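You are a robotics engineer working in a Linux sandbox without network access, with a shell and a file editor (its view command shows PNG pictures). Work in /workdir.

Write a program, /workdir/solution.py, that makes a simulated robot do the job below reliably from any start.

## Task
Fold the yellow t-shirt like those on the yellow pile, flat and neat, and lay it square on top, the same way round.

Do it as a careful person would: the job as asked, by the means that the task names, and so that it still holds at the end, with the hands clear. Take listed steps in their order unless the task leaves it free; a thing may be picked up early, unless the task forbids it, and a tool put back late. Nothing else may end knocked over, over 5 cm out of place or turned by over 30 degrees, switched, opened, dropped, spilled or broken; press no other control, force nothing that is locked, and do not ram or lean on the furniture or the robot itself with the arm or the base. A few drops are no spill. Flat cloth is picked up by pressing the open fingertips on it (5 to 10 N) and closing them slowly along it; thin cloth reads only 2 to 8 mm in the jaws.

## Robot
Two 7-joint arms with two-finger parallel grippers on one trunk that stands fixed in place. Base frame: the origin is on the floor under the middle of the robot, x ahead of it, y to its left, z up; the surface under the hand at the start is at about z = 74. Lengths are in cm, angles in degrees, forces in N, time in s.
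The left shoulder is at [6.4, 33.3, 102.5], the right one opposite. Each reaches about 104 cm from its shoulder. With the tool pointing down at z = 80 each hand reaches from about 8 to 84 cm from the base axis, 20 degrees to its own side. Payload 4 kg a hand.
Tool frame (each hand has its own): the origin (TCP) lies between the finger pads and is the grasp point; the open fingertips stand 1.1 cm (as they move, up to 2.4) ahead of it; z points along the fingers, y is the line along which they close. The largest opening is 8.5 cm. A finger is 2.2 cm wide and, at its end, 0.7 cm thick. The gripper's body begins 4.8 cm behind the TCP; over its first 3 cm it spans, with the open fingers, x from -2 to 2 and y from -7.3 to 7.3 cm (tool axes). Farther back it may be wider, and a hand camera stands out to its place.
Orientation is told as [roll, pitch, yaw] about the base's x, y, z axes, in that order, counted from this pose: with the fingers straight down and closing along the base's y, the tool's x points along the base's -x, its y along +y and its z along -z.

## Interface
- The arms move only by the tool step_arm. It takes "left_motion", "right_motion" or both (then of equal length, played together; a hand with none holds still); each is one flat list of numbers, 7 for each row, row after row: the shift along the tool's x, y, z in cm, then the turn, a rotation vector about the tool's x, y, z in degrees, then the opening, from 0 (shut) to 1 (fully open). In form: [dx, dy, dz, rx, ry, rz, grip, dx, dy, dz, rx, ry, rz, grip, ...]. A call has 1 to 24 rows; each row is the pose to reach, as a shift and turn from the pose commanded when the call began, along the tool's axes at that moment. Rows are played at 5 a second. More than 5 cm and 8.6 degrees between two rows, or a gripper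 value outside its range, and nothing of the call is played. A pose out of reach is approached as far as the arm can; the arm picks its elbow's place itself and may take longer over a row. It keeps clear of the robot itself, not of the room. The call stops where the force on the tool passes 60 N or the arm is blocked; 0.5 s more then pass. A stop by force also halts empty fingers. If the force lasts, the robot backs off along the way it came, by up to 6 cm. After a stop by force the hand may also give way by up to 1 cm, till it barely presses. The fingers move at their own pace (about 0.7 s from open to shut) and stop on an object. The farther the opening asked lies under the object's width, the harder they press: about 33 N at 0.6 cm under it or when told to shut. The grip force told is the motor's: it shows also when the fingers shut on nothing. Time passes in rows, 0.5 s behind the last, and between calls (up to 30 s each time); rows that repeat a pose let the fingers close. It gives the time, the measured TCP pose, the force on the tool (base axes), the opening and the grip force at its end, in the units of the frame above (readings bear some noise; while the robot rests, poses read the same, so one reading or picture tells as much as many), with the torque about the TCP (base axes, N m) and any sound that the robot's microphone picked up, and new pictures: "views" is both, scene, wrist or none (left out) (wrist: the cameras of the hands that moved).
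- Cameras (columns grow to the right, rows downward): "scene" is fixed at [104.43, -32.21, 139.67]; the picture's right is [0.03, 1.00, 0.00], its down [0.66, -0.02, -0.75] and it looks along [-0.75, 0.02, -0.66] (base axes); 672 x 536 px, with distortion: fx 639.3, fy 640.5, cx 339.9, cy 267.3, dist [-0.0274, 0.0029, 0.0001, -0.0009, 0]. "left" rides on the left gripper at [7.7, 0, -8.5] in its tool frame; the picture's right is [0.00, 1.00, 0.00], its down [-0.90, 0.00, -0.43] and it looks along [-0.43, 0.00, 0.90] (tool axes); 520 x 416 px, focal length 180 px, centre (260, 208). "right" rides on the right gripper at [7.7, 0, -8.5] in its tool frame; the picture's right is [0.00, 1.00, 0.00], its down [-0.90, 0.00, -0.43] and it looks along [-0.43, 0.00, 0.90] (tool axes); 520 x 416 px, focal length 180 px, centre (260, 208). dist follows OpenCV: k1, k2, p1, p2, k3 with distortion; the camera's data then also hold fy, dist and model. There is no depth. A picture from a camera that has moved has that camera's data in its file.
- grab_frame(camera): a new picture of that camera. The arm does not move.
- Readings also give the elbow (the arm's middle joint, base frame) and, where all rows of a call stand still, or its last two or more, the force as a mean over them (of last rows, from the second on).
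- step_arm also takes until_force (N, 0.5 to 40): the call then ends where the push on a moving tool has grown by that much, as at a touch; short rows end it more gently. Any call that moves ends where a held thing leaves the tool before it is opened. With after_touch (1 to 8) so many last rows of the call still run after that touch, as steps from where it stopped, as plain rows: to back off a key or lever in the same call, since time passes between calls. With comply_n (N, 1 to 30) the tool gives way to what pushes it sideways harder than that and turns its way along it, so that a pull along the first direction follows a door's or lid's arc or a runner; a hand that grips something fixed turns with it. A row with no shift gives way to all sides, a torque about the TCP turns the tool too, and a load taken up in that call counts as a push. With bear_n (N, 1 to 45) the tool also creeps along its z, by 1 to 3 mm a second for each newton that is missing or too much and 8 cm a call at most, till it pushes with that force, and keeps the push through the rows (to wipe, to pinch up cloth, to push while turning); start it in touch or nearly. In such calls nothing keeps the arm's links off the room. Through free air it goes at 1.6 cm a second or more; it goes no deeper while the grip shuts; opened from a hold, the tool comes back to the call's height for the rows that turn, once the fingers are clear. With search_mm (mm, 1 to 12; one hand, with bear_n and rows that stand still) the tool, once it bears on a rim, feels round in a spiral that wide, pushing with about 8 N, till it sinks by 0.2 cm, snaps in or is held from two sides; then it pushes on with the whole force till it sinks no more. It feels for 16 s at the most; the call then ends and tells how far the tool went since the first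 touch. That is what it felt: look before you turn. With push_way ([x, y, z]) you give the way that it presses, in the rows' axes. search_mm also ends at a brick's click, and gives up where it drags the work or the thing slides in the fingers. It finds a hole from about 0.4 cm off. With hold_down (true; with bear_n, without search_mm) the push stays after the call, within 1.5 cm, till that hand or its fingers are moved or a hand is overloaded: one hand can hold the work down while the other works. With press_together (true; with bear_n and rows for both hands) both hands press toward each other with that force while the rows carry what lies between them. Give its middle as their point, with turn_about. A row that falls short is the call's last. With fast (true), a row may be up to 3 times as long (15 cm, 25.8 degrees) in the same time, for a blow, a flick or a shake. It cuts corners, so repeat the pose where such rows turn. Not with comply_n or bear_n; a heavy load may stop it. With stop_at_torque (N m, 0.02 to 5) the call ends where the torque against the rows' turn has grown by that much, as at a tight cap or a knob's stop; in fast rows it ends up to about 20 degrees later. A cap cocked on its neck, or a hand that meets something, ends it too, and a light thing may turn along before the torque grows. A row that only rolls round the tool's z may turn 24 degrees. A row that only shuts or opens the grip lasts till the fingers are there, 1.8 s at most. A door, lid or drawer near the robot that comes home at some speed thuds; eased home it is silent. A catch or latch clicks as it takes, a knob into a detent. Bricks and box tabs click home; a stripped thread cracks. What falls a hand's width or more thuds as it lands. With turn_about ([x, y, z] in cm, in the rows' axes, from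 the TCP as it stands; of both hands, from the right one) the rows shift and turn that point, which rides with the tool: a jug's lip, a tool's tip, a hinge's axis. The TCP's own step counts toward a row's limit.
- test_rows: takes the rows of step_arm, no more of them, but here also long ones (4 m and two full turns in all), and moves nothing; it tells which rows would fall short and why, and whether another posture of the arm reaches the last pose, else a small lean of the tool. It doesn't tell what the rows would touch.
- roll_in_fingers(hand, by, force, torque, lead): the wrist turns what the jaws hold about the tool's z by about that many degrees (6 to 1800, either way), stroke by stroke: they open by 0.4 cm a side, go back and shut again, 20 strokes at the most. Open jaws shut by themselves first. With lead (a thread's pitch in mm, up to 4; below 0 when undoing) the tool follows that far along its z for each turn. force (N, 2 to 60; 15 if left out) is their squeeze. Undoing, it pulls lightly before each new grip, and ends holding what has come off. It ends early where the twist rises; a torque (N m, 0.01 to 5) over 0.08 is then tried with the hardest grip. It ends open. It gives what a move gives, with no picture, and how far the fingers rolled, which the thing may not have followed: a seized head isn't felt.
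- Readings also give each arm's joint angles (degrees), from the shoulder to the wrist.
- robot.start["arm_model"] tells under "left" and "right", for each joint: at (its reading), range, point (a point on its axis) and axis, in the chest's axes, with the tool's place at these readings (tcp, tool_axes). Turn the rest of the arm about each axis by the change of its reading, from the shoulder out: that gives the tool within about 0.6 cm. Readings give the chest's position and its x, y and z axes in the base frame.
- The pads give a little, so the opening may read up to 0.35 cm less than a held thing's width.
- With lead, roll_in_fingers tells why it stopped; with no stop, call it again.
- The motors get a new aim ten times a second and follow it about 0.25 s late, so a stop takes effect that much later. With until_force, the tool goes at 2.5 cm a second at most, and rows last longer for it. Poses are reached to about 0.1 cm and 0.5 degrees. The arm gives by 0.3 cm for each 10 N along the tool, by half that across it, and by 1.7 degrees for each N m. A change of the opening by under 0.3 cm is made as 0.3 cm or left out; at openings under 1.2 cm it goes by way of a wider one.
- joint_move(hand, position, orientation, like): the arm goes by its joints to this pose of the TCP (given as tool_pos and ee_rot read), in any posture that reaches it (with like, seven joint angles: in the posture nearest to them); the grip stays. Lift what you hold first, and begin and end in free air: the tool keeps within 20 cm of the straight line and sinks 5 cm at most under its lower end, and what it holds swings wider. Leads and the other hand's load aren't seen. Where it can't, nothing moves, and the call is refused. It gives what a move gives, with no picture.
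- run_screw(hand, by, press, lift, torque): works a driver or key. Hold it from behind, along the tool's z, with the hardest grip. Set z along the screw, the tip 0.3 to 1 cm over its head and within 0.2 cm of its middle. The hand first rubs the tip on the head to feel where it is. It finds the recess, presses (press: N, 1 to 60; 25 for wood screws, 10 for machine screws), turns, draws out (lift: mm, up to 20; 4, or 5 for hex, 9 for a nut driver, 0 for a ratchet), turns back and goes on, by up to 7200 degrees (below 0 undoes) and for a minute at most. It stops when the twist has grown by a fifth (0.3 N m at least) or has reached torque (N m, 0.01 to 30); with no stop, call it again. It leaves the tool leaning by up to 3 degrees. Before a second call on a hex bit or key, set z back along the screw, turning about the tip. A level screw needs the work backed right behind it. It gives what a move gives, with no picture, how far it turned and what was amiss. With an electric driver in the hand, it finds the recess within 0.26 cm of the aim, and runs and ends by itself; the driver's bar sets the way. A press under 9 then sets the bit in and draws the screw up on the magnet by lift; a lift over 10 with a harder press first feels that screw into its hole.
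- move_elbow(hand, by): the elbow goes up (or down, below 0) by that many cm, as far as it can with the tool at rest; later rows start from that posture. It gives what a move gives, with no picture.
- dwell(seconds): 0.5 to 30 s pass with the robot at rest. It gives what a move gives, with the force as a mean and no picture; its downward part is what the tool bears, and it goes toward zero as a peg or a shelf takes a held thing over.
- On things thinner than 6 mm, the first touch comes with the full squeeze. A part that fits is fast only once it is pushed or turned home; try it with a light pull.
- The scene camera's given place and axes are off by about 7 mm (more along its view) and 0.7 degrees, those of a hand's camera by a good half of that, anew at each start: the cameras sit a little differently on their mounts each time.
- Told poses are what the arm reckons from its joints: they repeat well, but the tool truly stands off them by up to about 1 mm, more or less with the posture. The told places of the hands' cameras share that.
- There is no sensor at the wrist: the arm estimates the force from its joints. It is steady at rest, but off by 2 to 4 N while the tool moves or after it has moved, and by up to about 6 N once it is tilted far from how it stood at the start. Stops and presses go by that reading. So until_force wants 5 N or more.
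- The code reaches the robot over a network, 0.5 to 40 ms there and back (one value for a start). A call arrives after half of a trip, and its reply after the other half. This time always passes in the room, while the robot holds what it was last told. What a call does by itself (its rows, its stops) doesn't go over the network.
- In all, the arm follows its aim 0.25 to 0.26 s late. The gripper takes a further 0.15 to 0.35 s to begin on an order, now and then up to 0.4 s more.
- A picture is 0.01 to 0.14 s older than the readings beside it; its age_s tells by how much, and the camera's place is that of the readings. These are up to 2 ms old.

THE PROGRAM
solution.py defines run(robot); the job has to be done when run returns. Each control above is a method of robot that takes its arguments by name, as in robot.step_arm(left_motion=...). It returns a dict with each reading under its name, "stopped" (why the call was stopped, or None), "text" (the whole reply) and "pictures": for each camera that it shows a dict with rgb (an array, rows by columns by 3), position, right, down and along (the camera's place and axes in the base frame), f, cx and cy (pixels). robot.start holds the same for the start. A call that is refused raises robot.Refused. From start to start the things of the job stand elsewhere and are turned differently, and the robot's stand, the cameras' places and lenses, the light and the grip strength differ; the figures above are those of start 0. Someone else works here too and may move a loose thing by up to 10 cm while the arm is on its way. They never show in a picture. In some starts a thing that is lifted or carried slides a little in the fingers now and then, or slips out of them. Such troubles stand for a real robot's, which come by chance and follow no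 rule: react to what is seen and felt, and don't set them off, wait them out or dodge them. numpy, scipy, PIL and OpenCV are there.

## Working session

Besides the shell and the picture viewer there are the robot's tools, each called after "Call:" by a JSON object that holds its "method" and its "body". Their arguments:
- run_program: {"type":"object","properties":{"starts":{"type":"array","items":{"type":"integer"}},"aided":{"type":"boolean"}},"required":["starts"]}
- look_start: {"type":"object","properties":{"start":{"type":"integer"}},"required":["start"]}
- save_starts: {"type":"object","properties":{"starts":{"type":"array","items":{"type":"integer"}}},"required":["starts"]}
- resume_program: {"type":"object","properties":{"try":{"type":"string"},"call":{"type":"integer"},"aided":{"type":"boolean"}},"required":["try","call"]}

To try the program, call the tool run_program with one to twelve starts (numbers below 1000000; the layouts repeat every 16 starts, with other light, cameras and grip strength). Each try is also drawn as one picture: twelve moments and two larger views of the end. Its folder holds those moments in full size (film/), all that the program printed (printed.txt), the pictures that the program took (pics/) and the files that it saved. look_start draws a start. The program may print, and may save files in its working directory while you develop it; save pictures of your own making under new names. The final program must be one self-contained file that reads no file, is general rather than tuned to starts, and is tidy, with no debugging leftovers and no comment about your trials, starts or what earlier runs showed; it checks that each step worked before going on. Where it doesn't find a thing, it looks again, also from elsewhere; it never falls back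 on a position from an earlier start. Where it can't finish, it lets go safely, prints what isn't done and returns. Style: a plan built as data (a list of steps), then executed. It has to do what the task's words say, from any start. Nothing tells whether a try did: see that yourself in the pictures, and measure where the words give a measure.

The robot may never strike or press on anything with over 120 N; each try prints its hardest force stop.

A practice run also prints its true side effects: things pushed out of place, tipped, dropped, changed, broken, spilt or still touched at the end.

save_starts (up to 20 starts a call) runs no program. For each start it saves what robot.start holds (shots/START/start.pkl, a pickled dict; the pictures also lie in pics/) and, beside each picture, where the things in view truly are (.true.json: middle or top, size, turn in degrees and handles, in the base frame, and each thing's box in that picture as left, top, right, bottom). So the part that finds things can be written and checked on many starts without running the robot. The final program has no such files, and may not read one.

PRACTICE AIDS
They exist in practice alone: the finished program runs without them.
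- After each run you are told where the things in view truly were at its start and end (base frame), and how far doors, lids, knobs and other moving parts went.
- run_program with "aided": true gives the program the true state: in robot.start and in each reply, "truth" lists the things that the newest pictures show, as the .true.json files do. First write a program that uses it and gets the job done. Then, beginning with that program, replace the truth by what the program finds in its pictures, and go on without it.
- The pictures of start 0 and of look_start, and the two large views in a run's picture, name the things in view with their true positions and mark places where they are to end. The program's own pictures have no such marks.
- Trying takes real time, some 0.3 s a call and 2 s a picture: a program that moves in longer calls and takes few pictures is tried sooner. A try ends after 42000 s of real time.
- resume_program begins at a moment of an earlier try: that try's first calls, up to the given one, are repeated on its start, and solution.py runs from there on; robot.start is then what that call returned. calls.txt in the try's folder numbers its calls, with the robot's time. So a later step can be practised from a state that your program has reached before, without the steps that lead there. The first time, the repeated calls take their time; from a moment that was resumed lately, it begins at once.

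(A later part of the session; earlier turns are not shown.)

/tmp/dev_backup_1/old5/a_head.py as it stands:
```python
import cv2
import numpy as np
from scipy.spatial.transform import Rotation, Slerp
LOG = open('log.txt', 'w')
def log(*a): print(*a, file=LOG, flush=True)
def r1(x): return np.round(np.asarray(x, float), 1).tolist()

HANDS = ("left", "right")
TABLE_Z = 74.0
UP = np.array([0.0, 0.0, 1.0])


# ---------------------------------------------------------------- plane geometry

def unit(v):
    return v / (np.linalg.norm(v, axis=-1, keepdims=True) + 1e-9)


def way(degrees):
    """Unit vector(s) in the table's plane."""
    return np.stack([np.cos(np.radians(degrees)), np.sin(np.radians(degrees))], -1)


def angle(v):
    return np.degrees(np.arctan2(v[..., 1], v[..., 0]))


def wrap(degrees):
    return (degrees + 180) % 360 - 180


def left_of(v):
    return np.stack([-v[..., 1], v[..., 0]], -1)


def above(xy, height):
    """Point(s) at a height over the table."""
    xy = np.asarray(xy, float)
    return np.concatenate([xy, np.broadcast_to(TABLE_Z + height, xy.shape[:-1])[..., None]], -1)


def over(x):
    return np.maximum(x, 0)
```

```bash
        """Grips on the corners of the hem or on the shoulders, and a cost for laying the shirt by them."""
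        view, out = self.view, -self.shirt.up if hem else self.shirt.up
        x, y = self.shirt.own(view.rim)
        grips = {}
        for hand, side in zip(HANDS, (-x, x) if view.face_up else (x, -x)):
            scores = np.minimum(side, BODY + 2) - y if hem else y + 0.6 * side - 3 * over(side - 14)
            point, inward = view.grip(scores - 9 * over(1 - ROOM.read(self.inside, view.rim)))
            grips[hand] = Grip(point + 2.3 * inward, inward, facing(left_of(out)), 3.0)
        left, right = (grips[hand].place for hand in HANDS)
        return grips, (effort("left", left) / 3 + effort("right", right) / 3 + crowding(left, right) / 3 - 2 * out @ self.trail
                       + over(24 - apart(left, right)) / 4 + over(abs(wrap(angle(right - left) - angle(self.spot.right))) - 110))

    def lies_flat(self, misfit, slack):
        """Whether the shirt lies face up, with its upper half spread and its lower half roughly so."""
        view, upper = self.view, flat_shape()[1] > 15
        log(f'[{self.calls}] t={self.state["clock"]} FLAT top {np.abs(misfit[upper]).mean():.2f} max {np.abs(misfit[upper]).max():.1f} low {np.abs(misfit[~upper]).mean():.2f} wrinkles {view.wrinkles(self.shirt, 2 * BODY, 20, 39):.2f} area {view.area(view.mask):.0f} print {view.area(view.print):.0f} at {r1(self.shirt.own(view.emblem))} middle {r1(self.spot.own(self.shirt.at(0, 22)))} turn {wrap(angle(self.shirt.up) - angle(self.spot.up)):.0f}'); view.draw(f'v{self.calls:03d}_flat', self.shirt, flat_shape()); self.tell(self.shirt)  #dev
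        return view.area(view.print) > 76 and slack > max(
            np.abs(misfit[upper]).mean() / 0.6, np.abs(misfit[upper]).max() / 1.6, np.abs(misfit[~upper]).mean() / 2,
            apart(self.shirt.at(0, PRINT), view.emblem) / 1.5, view.wrinkles(self.shirt, 2 * BODY, 20, 39) / 0.25,
            abs(wrap(angle(self.shirt.up) - angle(self.spot.up))) / 45)

    def spread(self):
        """Lays the shirt again, by shoulders and hem in turn, until it lies flat."""
        for count in range(6):
            self.shirt, misfit = self.look_at_shirt().fit_spread(self.spot.up)
            if self.lies_flat(misfit, 1 + 0.1 * count):
                return
            if self.state["clock"] > MOST_SECONDS: break  #dev
            hem = min((True, False), key=lambda hem: self.end_grips(hem)[1])
            grips, cost = self.end_grips(hem)
            log(f'   next by hem {hem} costs {self.end_grips(True)[1]:.1f} {self.end_grips(False)[1]:.1f} grips', r1([self.shirt.own(g.place) for g in grips.values()]))  #dev
            if cost > 12 or count == 5 or self.view.area(self.view.mask) < 750:
                break
            self.at_hem = set(HANDS) if hem else set()
            self.pinch(grips)
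            self.lay_flat()
        raise Setback("the shirt does not come to lie flat")

    def halved_place(self):
        """Where the halved shirt is to lie: clear of the pile, and turned so that the left hand need not twist it later."""
        frames, parked = self.frames(33, np.arange(-30, 101, 5)), Frame(self.parking, self.pile.up)
        twist = (angle(frames.up) - bearing("left", frames.at(LINE, HALF))
                 - angle(parked.up) + bearing("left", parked.at(LINE, -9.5)))
        cost = (cramping(frames, HALVED_ROOM, lambda xy: self.pile_gap(xy, parked) - 2) + (wrap(twist) / 45) ** 2
                + apart(frames.at(0, 33), self.place) / 40 + lean_needed("right", frames.at(LINE, 42), 0).clip(0) / 8)
        return self.best_frame(frames, HALVED_STATIONS, HALVED_ROOM, cost)

    def fold_half(self):
        """Hangs the shirt by the middles of its sides and lays it down, the hem's half underneath."""
        middle = self.shirt.at(0, self.shirt.own(self.view.emblem)[1] - PRINT + V['half'])
        grips = {hand: Grip(middle + out * (min(self.view.extent(middle, out), BODY + 1) - 1.7), -out, facing(out))
                 for hand, out in zip(HANDS, (-self.shirt.right, self.shirt.right))}
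        self.shirt, self.at_hem = self.halved_place(), set()
        log('   HALVED at', self.uv(self.shirt.at(0, 33)), 'up', round(wrap(angle(self.shirt.up) - angle(self.into))))  #dev
        self.pinch(grips)
        span = self.tauten(6)
        self.place, self.trail = self.shirt.at(0, 33), self.shirt.up
        self.lay({"left": self.shirt.at(-span / 2, HALF), "right": self.shirt.at(span / 2, HALF)}, self.trail, ramp(LENGTH - HALF, 4), 1.1, LAYING)
        self.let_go({hand: -V['hsweep'] * self.trail for hand in HANDS})
        self.see_halved()

    def see_halved(self):
        """Finds the halved shirt's axes from its fold and its print, and checks that it lies well."""
        view = self.look_at_shirt(40, 0.6)
        if view.area(view.print) < 50:
            raise Setback("the halved shirt does not show its print")
        fold, _, misfit = view.fit(lambda: both_sides(((1, 0), (13, 0), 6)), Frame(view.emblem - (PRINT - HALF) * self.shirt.up, self.shirt.up))
        x, y = fold.own(view.grid.xy[view.print])
        self.shirt = shirt = Frame(fold.at(x.mean(), y.max() - EARS), fold.up)
        self.place, near = shirt.at(0, 33), EARS - y.max()
        far = [view.extent(shirt.at(at, 0), shirt.up) for at in (-13, LINE, -LINE, 13)]
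        sides = [view.extent(shirt.at(0, near + 2), out) for out in (-shirt.right, shirt.right)]
        self.edges = near, far[1], max(LENGTH - 0.3, far[1], far[2])
        log(f'[{self.calls}] t={self.state["clock"]} HALVED near {near:.1f} far {r1(far)} sides {r1(sides)} crooked {np.abs(misfit).mean():.2f} wrinkles {view.wrinkles(shirt, WIDTH + 2, near + 1, 39):.2f} print {view.area(view.print):.0f}'); view.draw(f'v{self.calls:03d}_halved', shirt, flat_shape()); self.tell(shirt)  #dev
        if (abs(near - HALF) > 2.2 or min(far) < 40 or max(far) > LENGTH + 3 or min(sides) < BODY - 3
                or np.abs(misfit).mean() > 0.8 or view.wrinkles(shirt, WIDTH + 2, near + 1, 39) > 0.3):
            raise Setback("the halves do not lie neatly on each other")

    def fetch_pile(self):
        """Measures the pile anew, for someone may have moved it, and slides it into the reach of both hands."""
        before = self.pile
        self.measure_pile(before)
        if apart(self.pile.origin, before.origin) > 3:
            self.home = Frame(self.home.origin + self.pile.origin - before.origin, self.home.up)
        self.move_pile(self.parking, self.view, 3)

    def take_halved(self):
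        """Pinches both ends of the line of a side fold; at the collar the outer finger gathers the hem as well."""
        self.see_halved()
        shirt, (near, far, _) = self.shirt, self.edges
        turn = angle(shirt.up) - angle(self.pile.up)
        planned = self.stances({hand: above(self.pile.at(*at), self.top + 1.5) for hand, at in zip(HANDS, PILE_STATIONS[0])},
                               {"left": facing(self.pile.up)[:1], "right": facing(self.pile.right)}, LAYING)
        outer, inner = far + V['outer'], min(far, LENGTH - 1.3) - V['inner']
        opening = max(3.2, outer - inner)
        self.pinch({"left": Grip(shirt.at(LINE - 0.8, near + 1.9), shirt.up, [heading_of(planned["left"]) + turn]),
                    "right": Grip(shirt.at(LINE, outer - opening / 2), -shirt.up, [heading_of(planned["right"]) + turn], opening, V['step'], 0.27)},
                   rest=0.6)

    def stack(self):
        """Lays the hanging shirt on the pile in a zigzag, which folds both of its sides under."""
        near, _, far = self.edges
        ends = {hand: self.pile.at(LINE, self.shirt.own(self.tip(hand)[:2])[1] - (near + far) / 2) for hand in HANDS}
        log('   held at', r1([self.shirt.own(self.tip(h)[:2]) for h in HANDS]), 'middle', round((near + far) / 2, 1))  #dev
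        self.lay(ends, self.pile.right, ZIGZAG, V['rest'], LAYING, self.top, 2.5)
        self.picture('scene')  #dev
        self.let_go({"left": -V['lsweep'] * self.pile.right, "right": V['rsweep'] * self.pile.up})

    def check_stack(self):
        pile, (near, _, far) = self.pile, self.edges
        view = self.pile_view(self.measure_pile(pile), pile.origin, self.top + 1)
        self.overlap, self.pile = np.array(pile.own(self.pile.origin)), pile
        x, y = pile.own(view.rim)
        px, py = pile.own(view.grid.xy[view.print]) if view.face_up else (np.zeros(1), np.zeros(1))
        log(f'[{self.calls}] t={self.state["clock"]} ON PILE x {r1([x.min(), x.max()])} y {r1([y.min(), y.max()])} half {r1(self.half)} print off {px.mean():.1f} {py.max() - EARS + (near + far) / 2:.1f} wrinkles {view.wrinkles(pile, 16, -10, 6):.2f} overlap {r1(self.overlap)}'); view.draw(f'v{self.calls:03d}_stacked', Frame(pile.at(0, -20), pile.up), (CORNERS * self.half + (0, 20)).T); self.tell(pile); self.picture('left')  #dev

    def recover(self):
        """After a setback: opens the hands and clears them, but for one from which the shirt hangs; tells whether there is one."""
        carriers = [hand for hand in self.holding() if self.tip(hand)[2] > TABLE_Z + 9][-1:]
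        empty = [hand for hand in HANDS if hand not in carriers]
        self.let_go({hand: np.zeros(2) for hand in empty})
        if self.into is not None:
            self.withdraw({hand: self.rest_pose(hand) for hand in empty})
        return bool(carriers)

    def put_down(self):
        """Lays down what a hand still holds, and clears both hands."""
        for hand in self.holding():
            top, end = above(self.spot.at(-4, 42), 50), above(self.spot.at(-8, 10), 6)
            self.go({hand: (above(self.tip(hand)[:2], 45),)}, {hand: (top, tool(bearing(hand, top)))}, {hand: (end, tool(bearing(hand, end)))})
            self.let_go({hand: np.zeros(2)})
        self.withdraw({hand: self.rest_pose(hand) for hand in HANDS})


# Each step: what it achieves, how, and the step to go back to when it does not work out.
PLAN = [
    ("map the table", Job.survey, "map the table"),
    ("find the pile", Job.find_pile, "map the table"),
    ("choose the working place", Job.choose_places, "map the table"),
    ("clear the working place", Job.clear_place, "clear the working place"),
    ("pick up the shirt", Job.take_tip, "pick up the shirt"),
    ("draw the shirt out", Job.draw_out, "pick up the shirt"),
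    ("open the shirt out", Job.open_out, "pick up the shirt"),
    ("lay the shirt by its hem", Job.lay_flat, "pick up the shirt"),
    ("spread the shirt face up", Job.spread, "pick up the shirt"),
    ("fold the shirt in half", Job.fold_half, "spread the shirt face up"),
    ("bring the pile in reach of both hands", Job.fetch_pile, "bring the pile in reach of both hands"),
    ("take the halved shirt", Job.take_halved, "spread the shirt face up"),
    ("fold the shirt's sides onto the pile", Job.stack, "pick up the shirt"),
    ("check the shirt on the pile", Job.check_stack, "pick up the shirt"),
    ("put the pile back", Job.return_pile, "put the pile back"),
]
WHILE_HANGING = "draw the shirt out"            # the step to go on with when the shirt hangs from one hand
MOST_SETBACKS, MOST_SECONDS = 6, 250


def run(robot):
    variants(robot)  #dev
    job, names = Job(robot), [name for name, _, _ in PLAN]
    step = setbacks = 0
    while step < len(PLAN):
        name, action, fallback = PLAN[step]
        log(f'== {name} t={job.state["clock"]} call {job.calls}')  #dev
        try:
            action(job)
            if step > 3: job.picture('scene')  #dev
            step += 1
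        except (Setback, ValueError, IndexError, KeyError, TypeError) as trouble:
            if not isinstance(trouble, Setback): import traceback; log(traceback.format_exc())  #dev
            print(f"Could not {name}: {trouble}.")
            log('   SETBACK', trouble); job.show('setback'); job.picture('scene')  #dev
            for _ in range(3):
                with suppress(Setback):
                    fallback = WHILE_HANGING if job.recover() else fallback
                    break
            step, setbacks = names.index(fallback), setbacks + 1
            if setbacks > MOST_SETBACKS or job.state["clock"] > MOST_SECONDS:
                break
    undone = names[step:]
    if undone and job.home is not None:
        with suppress(Setback):
            job.put_down()
            job.return_pile()
            undone.pop()
    print("Not done: " + "; ".join(undone) + "." if undone else "The shirt lies folded on the pile.")
    log('END', job.state['clock'], undone)  #dev
'''
bench=bench.replace('''    def look(self, place, height):
        """The right hand's picture from over a place; an empty left hand keeps out of it."""
        goals = {"right": view_pose("right", place, height)}
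        if self.opening["left"] > 0 and apart(self.tip("left"), self.rest_pose("left")[0]) > 3:
            goals["left"] = self.rest_pose("left")
        self.withdraw(goals)
        return self.picture("right")
''','''    def look(self, place, height, hand="right"):
        """A hand's picture from over a place; the other hand, if it is empty, keeps out of it."""
        goals, idle = {hand: view_pose(hand, place, height)}, other(hand)
        if self.opening[idle] > 0 and apart(self.tip(idle), self.rest_pose(idle)[0]) > 3:
            goals[idle] = self.rest_pose(idle)
        self.withdraw(goals)
        return self.picture(hand)
''')
rest=rest.replace('''def other(hand):
    return HANDS[hand == "left"]


''','')
open('dev/d_job.py','w').write(bench+rest)

s=open('dev/b_arm.py').read()
s=s.replace('''def bearing(hand, point):''','''def heel(axes):
    """From where a leaning finger meets the cloth to the middle of its tip."""
    return axes[:, 0] * (0.8, 0.8, 1.1) * np.clip(axes[2, 0] / 0.3, -1, 1)


def other(hand):
    return HANDS[hand == "left"]


def bearing(hand, point):''')
s=s.replace('''if "bear_n" not in options and any(''','if any(')
open('dev/b_arm.py','w').write(s)
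s=open('dev/a_head.py').read()
s=s.replace('from contextlib import suppress\n','from contextlib import suppress\nfrom dataclasses import dataclass\n')
open('dev/a_head.py','w').write(s)
s=open('dev/c_see.py').read()
s=s.replace('PRINT, EARS = 26.3, 32.0','PRINT, EARS = 26.3, 31.1')
s=s.replace('''        self.face_up = self.area(self.print) > 25
''','''        self.face_up = self.area(self.print) > 15
        self.emblem = self.grid.xy[self.print].mean(0) if self.face_up else self.centre
''')
s=s.replace('''        emblem, fits = self.grid.xy[self.print].mean(0), []
''','''        fits = []
''').replace('Frame(emblem - 5 * up, up)','Frame(self.emblem - 5 * up, up)').replace('apart(frame.at(0, 5), emblem)','apart(frame.at(0, 5), self.emblem)')
open('dev/c_see.py','w').write(s)
s=open('dev/key.py').read()
a=s.index('    V.update(')
s=s[:a]+'''    V.update([dict(half=21.9, outer=0.3, inner=2.8, step=0.45), dict(half=22.4, outer=-0.9, inner=2.5, step=0.3), dict(half=22.1, outer=0.4, inner=3.3, step=0.7)][i % 3])  #dev
    V.update(hsweep=[0.3, 1.5][i % 2], rest=[1.6, 2.0][i // 6 % 2], lsweep=[0.3, 1.5][i // 2 % 2], rsweep=[3.0, 1.0][i // 3 % 2])  #dev
    log('start', k, V)  #dev
'''
open('dev/key.py','w').write(s)
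EOF
bash dev/build.sh; time python3 dev/mockrun.py 5; cut -c1-220 /tmp/mr/5/log.txt | grep -v "^    [lr]:\|truth '\|   truth"
```

```text
      1    SETBACK stopped in row 10 (right hand): the held thing left the tool; the commanded pose is now the measured one
      1    SETBACK stopped in row 16 (right hand): the held thing left the tool; the commanded pose is now the measured one
      3    SETBACK stopped in row 3 (right hand): the held thing left the tool; the commanded pose is now the measured one
      1    SETBACK stopped in row 4 (left hand): the held thing left the tool; the commanded pose is now the measured one
      1    SETBACK stopped in row 6 (left hand): the held thing left the tool; the commanded pose is now the measured one
      7    SETBACK the fingers found no hold
      1    SETBACK the hem's other corner does not show
      3    SETBACK the shirt lies face up
      6    SETBACK the shirt lies tangled
      2    SETBACK there is no room for the fingers beside the pile
Could not fold the shirt in half: the halved shirt does not show its print.
Could not spread the shirt face up: the shirt does not come to lie flat.
Could not fold the shirt in half: the halves do not lie neatly on each other.
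Not done: spread the shirt face up; fold the shirt in half; bring the pile in reach of both hands; take the halved shirt; fold the shirt's sides onto the pile; check the shirt on the pile.
5 time 293 calls 189 short 0 gap 17 {}
start 5 {'half': 22.4, 'outer': -0.9, 'inner': 2.5, 'step': 0.3, 'hsweep': 0.3, 'rest': 1.6, 'lsweep': 0.3, 'rsweep': 1.0}
== map the table t=0.0 call 0
== find the pile t=3.5 call 3
   pile candidates [([30.6, -65.0], [18.7, 22.6], np.float64(0.25))]
[9] t=10.3 pile [42.0, -68.7] -18.1 expected [41.3, -68.4] size [18.0, 22.4] misfit 0.24 top 6.24 truth [([41.3, -68.4, 79.2], -18.0), ([41.8, -69.2, 77.1], -17.0), ([41.4, -68.5, 75.0], -19.0)]
== choose the working place t=10.3 call 9
   PLACES spot [8.7, 23.2] up 85 cost 1.6; pile [45.8, 24.0] up 27 to [49.3, 12.6] own [-2.1, -11.7] cost 4.4 lean 30; early 0.0 late 5.1
== clear the working place t=10.3 call 9
   push [-2.1, -11.7] from [56.3, -73.4] roll 0 lean 0
[14] pushed, blocked False t=24.1 
[18] t=26.7 pile [31.9, -63.2] -17.9 expected [31.5, -63.0] size [18.0, 22.4] misfit 0.06 top 6.24 truth [([31.25, -62.95, 79.2], -18.0), ([31.75, -63.75, 77.1], -17.0), ([31.35, -63.05, 75.0], -19.0)]
== pick up the shirt t=26.7 call 18
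   pinch right at [71.3, -47.1, 74.4] head -12 lean 0 shift 0.0 touch (-0.42, np.float64(9.2)) F 0 12.2 width 0.46 t=34.3
== draw the shirt out t=34.3 call 26
   pinch left at [77.0, -22.2, 75.0] head -38 lean 34 shift 0.0 touch (-0.42, np.float64(9.4)) F 0 14.6 width 0.46 t=48.6
== open the shirt out t=48.6 call 36
   tauten 45.2 -> 48.4 taut True F [0, 0, 0] [0, 0, 0] w 0.46 0.46
   best frame cost 0.5
[40] laid, turn 60 t=58.2 
   corner [-10.5, 6.2] 28.0
   pinch right at [51.0, -44.2, 74.4] head -14 lean 0 shift 0.0 touch (-0.43, np.float64(9.4)) F 0 12.4 width 0.46 t=67.4
== lay the shirt by its hem t=67.4 call 49
   tauten 26.7 -> 29.5 taut True F [0, 0, 0] [0, 0, 0] w 0.46 0.46
[53] laid, turn 83 t=78.8 
== spread the shirt face up t=80.7 call 55
[57] t=83.5 FLAT top 0.57 max 1.5 low 0.78 wrinkles 0.02 area 1394 print 102 at [0.5, 27.2] middle [-0.7, 25.6] turn 0
== fold the shirt in half t=83.5 call 58
   best frame cost 0.5
   HALVED at [11.4, 23.2] up 50
   pinch left at [63.0, -28.4, 74.8] head -50 lean 22 shift 0.0 touch (-0.42, np.float64(9.9)) F 0 14.4 width 0.46 t=89.7
   pinch right at [80.6, -49.6, 74.5] head -50 lean 12 shift 0.0 touch (-0.42, np.float64(11.3)) F 0 15.2 width 0.46 t=89.7
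   tauten 27.5 -> 29.5 taut True F [0, 0, 0] [0, 0, 0] w 0.46 0.46
[66] laid, turn -35 t=97.0 
   SETBACK the halved shirt does not show its print
[69] setback t=100.9 
== spread the shirt face up t=104.0 call 72
[74] t=105.3 FLAT top 2.06 max 3.8 low 6.79 wrinkles 0.11 area 807 print 5 at [-0.0, 25.1] middle [3.6, 18.8] turn 57
   next by hem False costs 78.8 15.7 grips [[10.7, 39.1], [-9.3, 38.9]]
   SETBACK the shirt does not come to lie flat
[74] setback t=105.3 
== pick up the shirt t=108.6 call 77
   pinch right at [58.0, -59.4, 74.4] head -27 lean 0 shift 0.0 touch (-0.41, np.float64(9.1)) F 0 12.1 width 0.46 t=115.9
== draw the shirt out t=115.9 call 85
   pinch left at [71.4, -30.2, 75.0] head -44 lean 36 shift 0.0 touch (-0.43, np.float64(9.4)) F 0 14.7 width 0.46 t=130.9
== open the shirt out t=130.9 call 95
   tauten 35.6 -> 40.9 taut True F [0, 0, 0] [0, 0, 0] w 0.46 0.46
   best frame cost 0.5
[99] laid, turn 62 t=140.9 
   corner [-4.1, 1.9] 31.4
   pinch right at [51.8, -52.2, 74.4] head -23 lean 0 shift 0.0 touch (-0.43, np.float64(9.4)) F 0 12.4 width 0.46 t=150.0
== lay the shirt by its hem t=150.0 call 108
   tauten 30.5 -> 35.8 taut True F [0, 0, 0] [0, 0, 0] w 0.46 0.46
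[112] laid, turn 78 t=162.2 
== spread the shirt face up t=164.1 call 114
[116] t=166.8 FLAT top 1.37 max 3.3 low 1.73 wrinkles 0.01 area 1412 print 94 at [0.5, 26.7] middle [-1.5, 21.5] turn 76
   next by hem False costs 63.6 0.8 grips [[-10.2, 38.0], [13.2, 38.9]]
   pinch left at [50.3, -32.0, 75.1] head -96 lean 40 shift 1.0 touch (-0.42, np.float64(10.1)) F 0 15.6 width 0.46 t=173.2
   pinch right at [71.0, -20.3, 74.4] head 26 lean 0 shift 1.4 touch (-0.42, np.float64(10.2)) F 0 13.2 width 0.46 t=173.2
   TIGHT 123 2.9
   tauten 22.8 -> 23.5 taut True F [0, 0, 0] [0, 0, 0] w 0.46 0.46
[125] laid, turn -78 t=184.0 
[128] t=188.1 FLAT top 1.59 max 3.8 low 2.19 wrinkles 0.02 area 1059 print 96 at [1.7, 30.4] middle [-1.0, 19.7] turn 7
   next by hem True costs -1.7 3.1 grips [[-12.3, 5.6], [11.1, 2.5]]
   pinch left at [45.6, -46.7, 74.9] head -64 lean 32 shift 1.4 touch (-0.42, np.float64(10.2)) F 0 15.4 width 0.46 t=194.4
   pinch right at [60.1, -64.5, 74.4] head -44 lean 0 shift 1.1 touch (-0.42, np.float64(10.2)) F 0 13.2 width 0.46 t=194.4
   tauten 22.4 -> 28.4 taut True F [0, 0, 0] [0, 0, 0] w 0.46 0.46
[137] laid, turn 1 t=206.4 
[140] t=210.5 FLAT top 0.75 max 1.5 low 0.95 wrinkles 0.00 area 1235 print 95 at [0.0, 26.1] middle [-1.2, 23.7] turn -1
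   next by hem False costs 2.1 -1.8 grips [[-12.7, 37.9], [12.1, 38.5]]
   pinch left at [73.4, -20.7, 74.9] head -51 lean 30 shift 1.3 touch (-0.42, np.float64(10.1)) F 0 15.1 width 0.46 t=216.6
   pinch right at [89.5, -39.5, 74.8] head -34 lean 26 shift 0.9 touch (-0.42, np.float64(10.1)) F 0 14.9 width 0.46 t=216.6
   tauten 25.1 -> 33.1 taut True F [0, 0, 0] [0, 0, 0] w 0.46 0.46
[149] laid, turn -2 t=229.2 
[152] t=233.3 FLAT top 1.35 max 2.6 low 1.84 wrinkles 0.03 area 1177 print 106 at [0.6, 32.7] middle [-2.0, 21.0] turn 3
   next by hem True costs -1.5 2.8 grips [[-11.9, 4.0], [10.6, 2.6]]
   pinch left at [44.9, -45.0, 74.9] head -54 lean 29 shift 1.3 touch (-0.42, np.float64(10.4)) F 0 15.3 width 0.46 t=239.6
   pinch right at [58.6, -62.0, 74.4] head -48 lean 0 shift 1.2 touch (-0.42, np.float64(10.2)) F 0 13.2 width 0.46 t=239.6
   tauten 21.7 -> 28.0 taut True F [0, 0, 0] [0, 0, 0] w 0.46 0.46
[161] laid, turn 1 t=251.6 
[164] t=255.8 FLAT top 0.77 max 1.4 low 0.83 wrinkles 0.00 area 1248 print 95 at [-0.1, 26.5] middle [-1.1, 23.5] turn 2
== fold the shirt in half t=255.8 call 165
   best frame cost 0.5
   HALVED at [11.4, 23.2] up 50
   pinch left at [60.7, -30.5, 74.8] head -49 lean 22 shift 0.0 touch (-0.42, np.float64(10.0)) F 0 14.5 width 0.46 t=261.9
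   pinch right at [77.6, -49.9, 74.4] head -49 lean 6 shift 0.0 touch (-0.43, np.float64(11.5)) F 0 14.9 width 0.46 t=261.9
   tauten 25.7 -> 29.1 taut True F [0, 0, 0] [0, 0, 0] w 0.46 0.46
[173] laid, turn -37 t=269.6 
[176] t=273.5 HALVED near 22.7 far [47.4, 47.2, 46.9, 47.1] sides [15.8, 16.1] crooked 0.10 wrinkles 0.02 print 63
   SETBACK the halves do not lie neatly on each other
[176] setback t=273.5 
   push [2.1, 11.2] from [17.6, -58.6] roll -5 lean 10
[185] pushed, blocked False t=290.6 
[189] t=293.2 pile [42.9, -68.9] -18.0 expected [42.0, -68.7] size [18.0, 22.4] misfit 0.05 top 6.24 truth [([42.21, -68.67, 79.2], -18.0), ([42.71, -69.47, 77.1], -17.0), ([42.31, -68.77, 75.0], -19.0)]
END 293.2 ['spread the shirt face up', 'fold the shirt in half', 'bring the pile in reach of both hands', 'take the halved shirt', "fold the shirt's sides onto the pile", 'check the shirt on the pile']
real	0m41.650s
user	0m40.628s
sys	0m0.600s
```

```bash
cd /workdir; ls; wc -l dev/*.py solution.py; cat dev/build.sh; cat dev/key.py
```

```text
dev
pics
runs
shots
solution.py
start0
    70 dev/a_head.py
   316 dev/b_arm.py
    97 dev/base.py
   244 dev/c_see.py
   685 dev/d_job.py
    47 dev/e2.py
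   244 dev/e3.py
     8 dev/key.py
    16 dev/lay16.py
    68 dev/lib.py
    17 dev/load.py
   103 dev/mock.py
    12 dev/mockrun.py
    15 dev/ortho.py
    52 dev/see.py
    12 dev/sheet.py
    22 dev/strip.py
    15 dev/t1.py
    32 dev/topmap.py
    14 dev/vs.py
    95 dev/world.py
  1323 solution.py
  3507 total
cd /workdir && cat dev/a_head.py dev/b_arm.py dev/c_see.py dev/key.py dev/d_job.py > solution.py
KEY={(49.0, -57.0): 0, (44.0, -53.0): 1, (42.0, -56.0): 2, (43.0, -57.0): 3, (49.0, -59.0): 4, (32.0, -48.0): 5, (42.0, -46.0): 6, (44.0, -62.0): 7, (45.0, -11.0): 8, (38.0, -57.0): 9, (48.0, -25.0): 10, (48.0, -58.0): 11, (40.0, -52.0): 12, (39.0, -49.0): 13, (44.0, -50.0): 14, (46.0, -43.0): 15}  #dev
V = {}  #dev
def variants(robot):  #dev
    p = np.array(robot.start['right_tool_pos'][:2]); k = KEY[min(KEY, key=lambda q: np.linalg.norm(p - q))]  #dev
    i = [1, 2, 3, 4, 5, 7, 8, 10, 11, 12, 13, 14, 0, 6, 9, 15].index(k)  #dev
    V.update([dict(half=21.9, outer=0.3, inner=2.8, step=0.45), dict(half=22.4, outer=-0.9, inner=2.5, step=0.3), dict(half=22.1, outer=0.4, inner=3.3, step=0.7)][i % 3])  #dev
    V.update(hsweep=[0.3, 1.5][i % 2], rest=[1.6, 2.0][i // 6 % 2], lsweep=[0.3, 1.5][i // 2 % 2], rsweep=[3.0, 1.0][i // 3 % 2])  #dev
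    log('start', k, V)  #dev
```

```bash
cd /workdir; cat dev/a_head.py dev/b_arm.py
```

```text
from contextlib import suppress
from dataclasses import dataclass

import cv2
import numpy as np
from scipy.ndimage import map_coordinates
from scipy.optimize import least_squares
from scipy.spatial.transform import Rotation, Slerp
LOG = open('log.txt', 'w')  #dev
def log(*a): print(*a, file=LOG, flush=True)  #dev
def r1(x): return np.round(np.asarray(x, float), 1).tolist()  #dev

HANDS = ("left", "right")
TABLE_Z = 74.0
UP = np.array([0.0, 0.0, 1.0])


# ---------------------------------------------------------------- plane geometry

def unit(v):
    return v / (np.linalg.norm(v, axis=-1, keepdims=True) + 1e-9)


def way(degrees):
    """Unit vector(s) in the table's plane."""
    return np.stack([np.cos(np.radians(degrees)), np.sin(np.radians(degrees))], -1)


def angle(v):
    return np.degrees(np.arctan2(v[..., 1], v[..., 0]))


def wrap(degrees):
    return (degrees + 180) % 360 - 180


def left_of(v):
    return np.stack([-v[..., 1], v[..., 0]], -1)


def above(xy, height):
    """Point(s) at a height over the table."""
    xy = np.asarray(xy, float)
    return np.concatenate([xy, np.broadcast_to(TABLE_Z + height, xy.shape[:-1])[..., None]], -1)


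def over(x):
    return np.maximum(x, 0)


def apart(a, b):
    return np.linalg.norm(a - b, axis=-1)


class Frame:
    """A garment's own axes on the table: y runs toward the collar, x to the right of that."""

    def __init__(self, origin, up):
        self.origin, self.up, self.right = origin, up, -left_of(up)

    def at(self, x, y):
        return self.origin + np.multiply.outer(x, self.right) + np.multiply.outer(y, self.up)

    def own(self, xy):
        return (xy - self.origin) @ self.right, (xy - self.origin) @ self.up


class Setback(Exception):
    """A step did not work out; the text says how."""



# ---------------------------------------------------------------- the arms

SHOULDER = {"left": np.array([6.2, 33.1, 102.5]), "right": np.array([6.2, -33.1, 102.5])}
UPPER_ARM, FOREARM, HAND = 42.1, 31.4, 33.3     # the hand: from the wrist to the fingertips
TIP = 2.3                                       # nearly shut fingertips stand this far ahead of the TCP
FULL_OPEN = 8.5
CAMERA = np.array([7.7, 0.0, -8.5 - TIP])       # from the fingertips, in the tool's axes
BULK = np.array([[0, 0, -2, 1.8], [0, 3.5, -7, 2.5], [0, -3.5, -7, 2.5], [0, 0, -13, 5], [0, 0, -22, 5],
                 [0, 0, -33, 6], [7.5, 2, -12, 2.5], [7.5, -2, -12, 2.5], [-3.5, 0, -12, 3]])  # balls
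RADII = np.r_[BULK[:, 3], [5.5] * 7]


def tool(heading, lean=0.0, roll=0.0):
    """Tool axes: the camera faces along the heading, the fingers lean that way and roll to the left."""
    heading, lean, roll = (a[..., None] for a in np.broadcast_arrays(*map(np.radians, (heading, lean, roll))))
    ahead = np.concatenate([np.cos(heading), np.sin(heading), 0 * heading], -1)
    up = np.cos(roll) * UP + np.sin(roll) * np.cross(ahead, UP)
    sine, cosine = np.sin(lean), np.cos(lean)
    return np.stack([cosine * ahead + sine * up, np.cross(ahead, up), sine * ahead - cosine * up], -1)


def heading_of(axes):
    return angle(axes[:2, 1]) + 90


def between(first, second, share):
    return Slerp([0, 1], Rotation.from_matrix([first, second]))(share).as_matrix()


def sag(axes):
    """How far the lowest corner of nearly shut fingers lies under the middle of their tips."""
    return 1.1 * abs(axes[2, 0]) + 2.0 * abs(axes[2, 1])


def heel(axes):
    """From where a leaning finger meets the cloth to the middle of its tip."""
    return axes[:, 0] * (0.8, 0.8, 1.1) * np.clip(axes[2, 0] / 0.3, -1, 1)


def other(hand):
    return HANDS[hand == "left"]


def bearing(hand, point):
    return angle(np.asarray(point)[..., :2] - SHOULDER[hand][:2])


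def arm_joints(hand, tip, fingers):
    """Wrist and (raised) elbow for fingertips at `tip` that point along `fingers`."""
    wrist = tip - HAND * fingers
    line = wrist - SHOULDER[hand]
    far = np.linalg.norm(line, axis=-1, keepdims=True)
    out = line / far
    run = np.clip((far ** 2 + UPPER_ARM ** 2 - FOREARM ** 2) / (2 * far), -UPPER_ARM, UPPER_ARM)
    rise = np.sqrt(UPPER_ARM ** 2 - run ** 2)
    return wrist, SHOULDER[hand] + run * out + rise * unit(UP - out * out[..., 2:])


def wrist_bend(hand, tip, fingers):
    wrist, elbow = arm_joints(hand, tip, fingers)
    return np.degrees(np.arccos(np.clip((unit(wrist - elbow) * fingers).sum(-1), -1, 1)))


def strain(hand, tip, fingers):
    """Above zero where the arm cannot take this pose."""
    far = apart(tip - HAND * fingers, SHOULDER[hand])
    return np.max([far - 71.8, 26.5 - far, (wrist_bend(hand, tip, fingers) - 111) / 3], 0)


def within_reach(hand, tip):
    """The point, drawn in level toward the shoulder if the stretched arm does not come so far."""
    out = tip - SHOULDER[hand]
    share = min(1, np.sqrt(over(104 ** 2 - out[2] ** 2)) / np.linalg.norm(out[:2]))
    return SHOULDER[hand] + out * (share, share, 1)


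def eased(hand, tip, axes):
    """The axes, tilted no more than the arm needs to hold the fingertips there."""
    if strain(hand, tip, axes[:, 2]) <= 0:
        return axes
    tilts = np.arange(-90, 100, 0.5)
    turns = Rotation.from_rotvec(np.outer(tilts, np.r_[way(bearing(hand, tip) - 90), 0]), degrees=True)
    best = np.argmin(1000 * over(strain(hand, tip, turns.apply(axes[:, 2]))) + np.abs(tilts))
    return turns[best].as_matrix() @ axes


def lean_table():
    leans = np.array(sorted(range(-20, 92, 2), key=abs))
    out, height = np.meshgrid(np.arange(0.5, 120), np.arange(0, 72, 2), indexing="ij")
    tip = above(np.stack([out, 0 * out], -1) + SHOULDER["left"][:2], height)[:, :, None]
    fine = strain("left", tip, tool(0, leans)[..., 2]) <= -0.5
    return np.where(fine.any(-1), leans[fine.argmax(-1)], 180)


LEANS = lean_table()


def lean_needed(hand, xy, height):
    """Least lean with which the hand reaches these places; 180 where it cannot."""
    return LEANS[np.minimum(apart(xy, SHOULDER[hand][:2]), 119).astype(int), int(min(height, 70) / 2)]


def effort(hand, xy, height=0):
    """A cost for working at these places, which rises steeply toward the end of the reach."""
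    lean = np.abs(lean_needed(hand, xy, height))
    if height > 8:
        return over(lean - 60) / 10 + 100 * (lean > 84)
    return (lean / 40) ** 2 + over(lean - 42) / 2 + 100 * (lean > 54)


def body(hand, tip, axes):
    """The centres of the balls (see RADII) that fill gripper and arm."""
    wrist, elbow = arm_joints(hand, tip, axes[..., 2])
    links = [wrist + share * (elbow - wrist) for share in (1 / 3, 2 / 3, 1)]
    links += [elbow + share * (SHOULDER[hand] - elbow) for share in (0.25, 0.5, 0.75, 1)]
    gripper = tip[..., None, :] + np.einsum("...ij,bj->...bi", axes, BULK[:, :3])
    return np.concatenate([gripper, np.stack(links, -2)], -2)


def room_between(left, right):
    """The gap between two bodies."""
    square = (left ** 2).sum(-1)[..., None] + (right ** 2).sum(-1)[..., None, :] - 2 * left @ np.swapaxes(right, -1, -2)
    return (np.sqrt(over(square)) - RADII - RADII[:, None]).min((-1, -2))


def crowding(left_xy, right_xy, height=0):
    """A cost for the arms being in each other's way with their fingertips at these places."""
    bodies = [body(hand, above(xy, height), tool(bearing(hand, xy), np.minimum(lean_needed(hand, xy, height), 90)))
              for hand, xy in zip(HANDS, (left_xy, right_xy))]
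    return (over(10 - room_between(*bodies)) / 5) ** 2


# How a hand may stand on a point: the cost of a degree off the heading, the most lean, the most roll.
PINCHING, LAYING, LOOSE, ALOFT = (1 / 25, 55, 0), (1 / 20, 55, 30), (1 / 90, 55, 0), (1 / 60, 86, 75)


def postures(hand, tip, headings, manner):
    """The best few ways (costs, axes) to stand on a point, near one of these headings."""
    twisting, most_lean, most_roll = manner
    own = bearing(hand, tip)
    heads = wrap(np.r_[np.arange(-120, 121, 10), np.array(headings) - own])
    head, lean, roll = (a.ravel() for a in np.meshgrid(
        own + heads[np.abs(heads) < 130], np.arange(-24, most_lean, 2), np.arange(-most_roll, most_roll + 1, 15)))
    axes = tool(head, lean, roll)
    fingers = axes[..., 2]
    tilt = np.degrees(np.arccos(-fingers[:, 2]))
    stretch = np.maximum(strain(hand, tip, fingers), strain(hand, tip + 3 * UP, fingers))
    cost = (twisting * np.min([np.abs(wrap(head - h)) for h in headings], 0) + np.abs(head - own) / 300
            + tilt / 40 + over(tilt - most_lean + 15) / 6 + np.abs(roll) / (most_roll + 10)
            + 20 * over(stretch + 0.4) + over(28 - wrist_bend(hand, tip, fingers)) / 8)
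    order = np.argsort(cost)
    kinds = np.unique((head // 20 * 10000 + lean // 10 * 100 + roll // 15)[order], return_index=True)[1]
    best = order[np.sort(kinds)[:80 if most_roll else 30]]
    return cost[best], axes[best]


def view_pose(hand, xy, height):
    """A pose whose camera, at this height, has the place in the middle of what the fingers leave free."""
    head = bearing(hand, xy)
    for lean in range(10, 70, 2):
        axes = tool(head, lean)
        tip = above(xy - way(head) * height * np.tan(np.radians(lean - 6)), height) - axes @ CAMERA
        if strain(hand, tip, axes[:, 2]) <= -2:
            break
    return tip, axes, FULL_OPEN


class Arms:
    """Moves the fingertips of one or both hands along straight legs."""

    def __init__(self, robot):
        self.robot = robot
        self.state = dict(robot.start)
        self.opening = {hand: min(self.width(hand), FULL_OPEN) for hand in HANDS}
        self.opening = {hand: w if w > 2 else 0.0 for hand, w in self.opening.items()}  #dev
        self.calls, self.truths = 0, {}  #dev
        self.note(robot.start)  #dev

    def note(self, reply):  #dev
        for t in reply.get('truth', []):  #dev
            if t['name'] == 'yellow t-shirt': self.truths['shirt'] = t  #dev
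            if t['name'].startswith('folded'): self.truths[round((t['centre'][2] - 75) / 2.1)] = t  #dev
  #dev
    def call(self, control, **arguments):
        try:
            reply = getattr(self.robot, control)(**arguments)
        except self.robot.Refused as refusal:
            raise Setback(f"the robot refused a move ({refusal})") from None
        self.state.update(reply)
        self.calls += 1; self.note(reply)  #dev
        return reply

    def axes(self, hand):
        turn = Rotation.from_euler("xyz", self.state[hand + "_ee_rot"], degrees=True)
        return turn.as_matrix() @ np.diag([-1.0, 1, -1])

    def tip(self, hand):
        return np.array(self.state[hand + "_tool_pos"], float) + TIP * self.axes(hand)[:, 2]

    def body(self, hand):
        return body(hand, self.tip(hand), self.axes(hand))

    def width(self, hand):
        return self.state[hand + "_width"]

    def push(self, hand):
        return self.state[hand + "_force"][2]

    def picture(self, camera):
        return self.call("grab_frame", camera=camera)["pictures"][camera]

    def stances(self, tips, headings, manner):
        """Tool axes for each of these hands on its point, with room between the arms."""
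        options = {hand: postures(hand, tip, headings[hand], manner) for hand, tip in tips.items()}
        bodies = [body(hand, tips[hand], options[hand][1]) if hand in tips else self.body(hand)[None] for hand in HANDS]
        costs = [options[hand][0] if hand in tips else np.zeros(1) for hand in HANDS]
        gap = room_between(bodies[0][:, None], bodies[1][None])
        cost = costs[0][:, None] + costs[1] + over(9 - gap) / 2 + 2 * over(4 - gap)
        best = dict(zip(HANDS, np.unravel_index(np.argmin(cost), cost.shape)))
        return {hand: options[hand][1][best[hand]] for hand in tips}

    def rows(self, legs, fast=False):
        """Cuts legs into rows. A leg maps a hand to (fingertips, axes, opening), None keeping a part;
        it may also name its least number of "rows" and its longest "step"."""
        hands = [hand for hand in HANDS if any(hand in leg for leg in legs)]
        now = {hand: (self.tip(hand), self.axes(hand), self.opening[hand]) for hand in hands}
        rows = {hand: [] for hand in hands}
        shares = np.linspace(0, 1, 21)
        for leg in legs:
            need, moves = np.full(20, leg.get("rows", 1) / 20.01), {}
            for hand in hands:
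                start = now[hand]
                goal = [old if new is None else new for new, old in zip((*leg.get(hand, ()), None, None, None), start)]
                goal[0] = within_reach(hand, goal[0])
                turns = Rotation.from_matrix([start[1]] + [
                    eased(hand, start[0] + s * (goal[0] - start[0]), axes)
                    for s, axes in zip(shares[1:], between(start[1], goal[1], shares[1:]))])
                step = apart(goal[0], start[0]) / 20 / leg.get("step", 13.5 if fast else 4.5)
                swing = np.degrees((turns[1:] * turns[:-1].inv()).magnitude()) / (24 if fast else 8)
                need = np.maximum(need, np.maximum(step, swing))
                moves[hand] = start, goal, Slerp(shares, turns)
                now[hand] = goal[0], turns[-1].as_matrix(), goal[2]
            total = np.r_[0, np.cumsum(need)]
            for s in np.interp(np.linspace(0, total[-1], int(np.ceil(total[-1])) + 1)[1:], total, shares):
                for hand, (start, goal, turns) in moves.items():
                    rows[hand].append((start[0] + s * (goal[0] - start[0]), turns(s).as_matrix(),
                                       start[2] + s * (goal[2] - start[2])))
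        return rows

    def clearance(self, rows):
        """The least gap between the arms along these rows."""
        return room_between(*(body(hand, *(np.array([row[i] for row in rows[hand]]) for i in (0, 1)))
                              if hand in rows else self.body(hand) for hand in HANDS)).min()

    def play(self, rows, **options):
        """Plays rows; tells whether a touch that was asked for ended them."""
        if self.clearance(rows) < 3.5: log('   TIGHT', self.calls + 1, round(self.clearance(rows), 1))  #dev
        for first in range(0, len(next(iter(rows.values()))), 24):
            goals = {}
            for hand, path in rows.items():
                here, axes, flat = np.array(self.state[hand + "_tool_pos"]), self.axes(hand), []
                for goals[hand], turned, self.opening[hand] in path[first:first + 24]:
                    flat += [*(axes.T @ (goals[hand] - TIP * turned[:, 2] - here)),
                             *Rotation.from_matrix(axes.T @ turned).as_rotvec(degrees=True),
                             np.clip(self.opening[hand] / FULL_OPEN, 0, 1)]
                options[hand + "_motion"] = [float(x) for x in flat]
            stopped = self.call("step_arm", **options)["stopped"]
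            if stopped and "until_force" in options:
                return True
            if stopped:
                raise Setback(stopped)
            if any(apart(goal, self.tip(hand)) > 2.5 for hand, goal in goals.items()):
                log('   SHORT', self.state['text'][:300])  #dev
                raise Setback("an arm fell short")
        return False

    def go(self, *legs, **options):
        return self.play(self.rows(legs, options.get("fast")), **options)

    def travel(self, goals, *first):
        """Takes empty hands quickly through free air, one after the other where they would meet."""
        orders = [[goals]] + [[{hand: goals[hand]} for hand in order] for order in (HANDS, HANDS[::-1]) if len(goals) > 1]
        options = []
        for order in orders:
            options.append(self.rows([*first, *order], True))
            if self.clearance(options[-1]) > 5:
                break
        self.play(max(options, key=lambda rows: min(self.clearance(rows), 5)), fast=True)

    def unwinding(self, hand, goal):
        """A pose on the way to the goal that unwinds the wrist's last joint."""
        model = self.robot.start["arm_model"][hand]
        sense = np.sign(np.dot(model["axis"][6], model["tool_axes"][2]))
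        roll = -0.6 * sense * self.state[hand + "_joint angles"][6]
        return (self.tip(hand) + goal[0]) / 2, self.axes(hand) @ Rotation.from_euler("z", roll, degrees=True).as_matrix()

    def right_wrists(self, hands):
        """Turns back a wrist that has flipped over; the hands must be in free air."""
        for hand in hands:
            joints = self.state[hand + "_joint angles"]
            if abs(joints[4]) > 125 or joints[5] < -10:
                log('   FLIPPED', hand, joints)  #dev
                self.call("joint_move", hand=hand, position=self.state[hand + "_tool_pos"],
                          orientation=self.state[hand + "_ee_rot"], like=[*joints[:4], 0, 70, 0])

    def show(self, tag):  #dev
        st = self.state  #dev
        log(f"[{self.calls}] {tag} t={st['clock']}", *[f"\n    {h[0]}: {r1(self.tip(h))} head {wrap(heading_of(self.axes(h))):.0f} lean {np.degrees(np.arcsin(self.axes(h)[2,0])):.0f} roll {np.degrees(np.arcsin(self.axes(h)[2,1])):.0f} F{st[h+'_force']} w{st[h+'_width']} q{[round(q) for q in st[h+'_joint angles']]}" for h in HANDS])  #dev
  #dev
    def tell(self, frame=None):  #dev
        t = self.truths.get('shirt')  #dev
        if not t: return  #dev
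        own = lambda P: [r1([*frame.own(np.array(p[:2])), p[2] - 74]) for p in P] if frame else P  #dev
        log('   truth', 'own', own(t['own_corners']), 'neck', own([t['neck']]), 'corners', own(t['corners']), {k: t[k] for k in t if k not in ('own_corners', 'neck', 'corners', 'name', 'box')})  #dev
```

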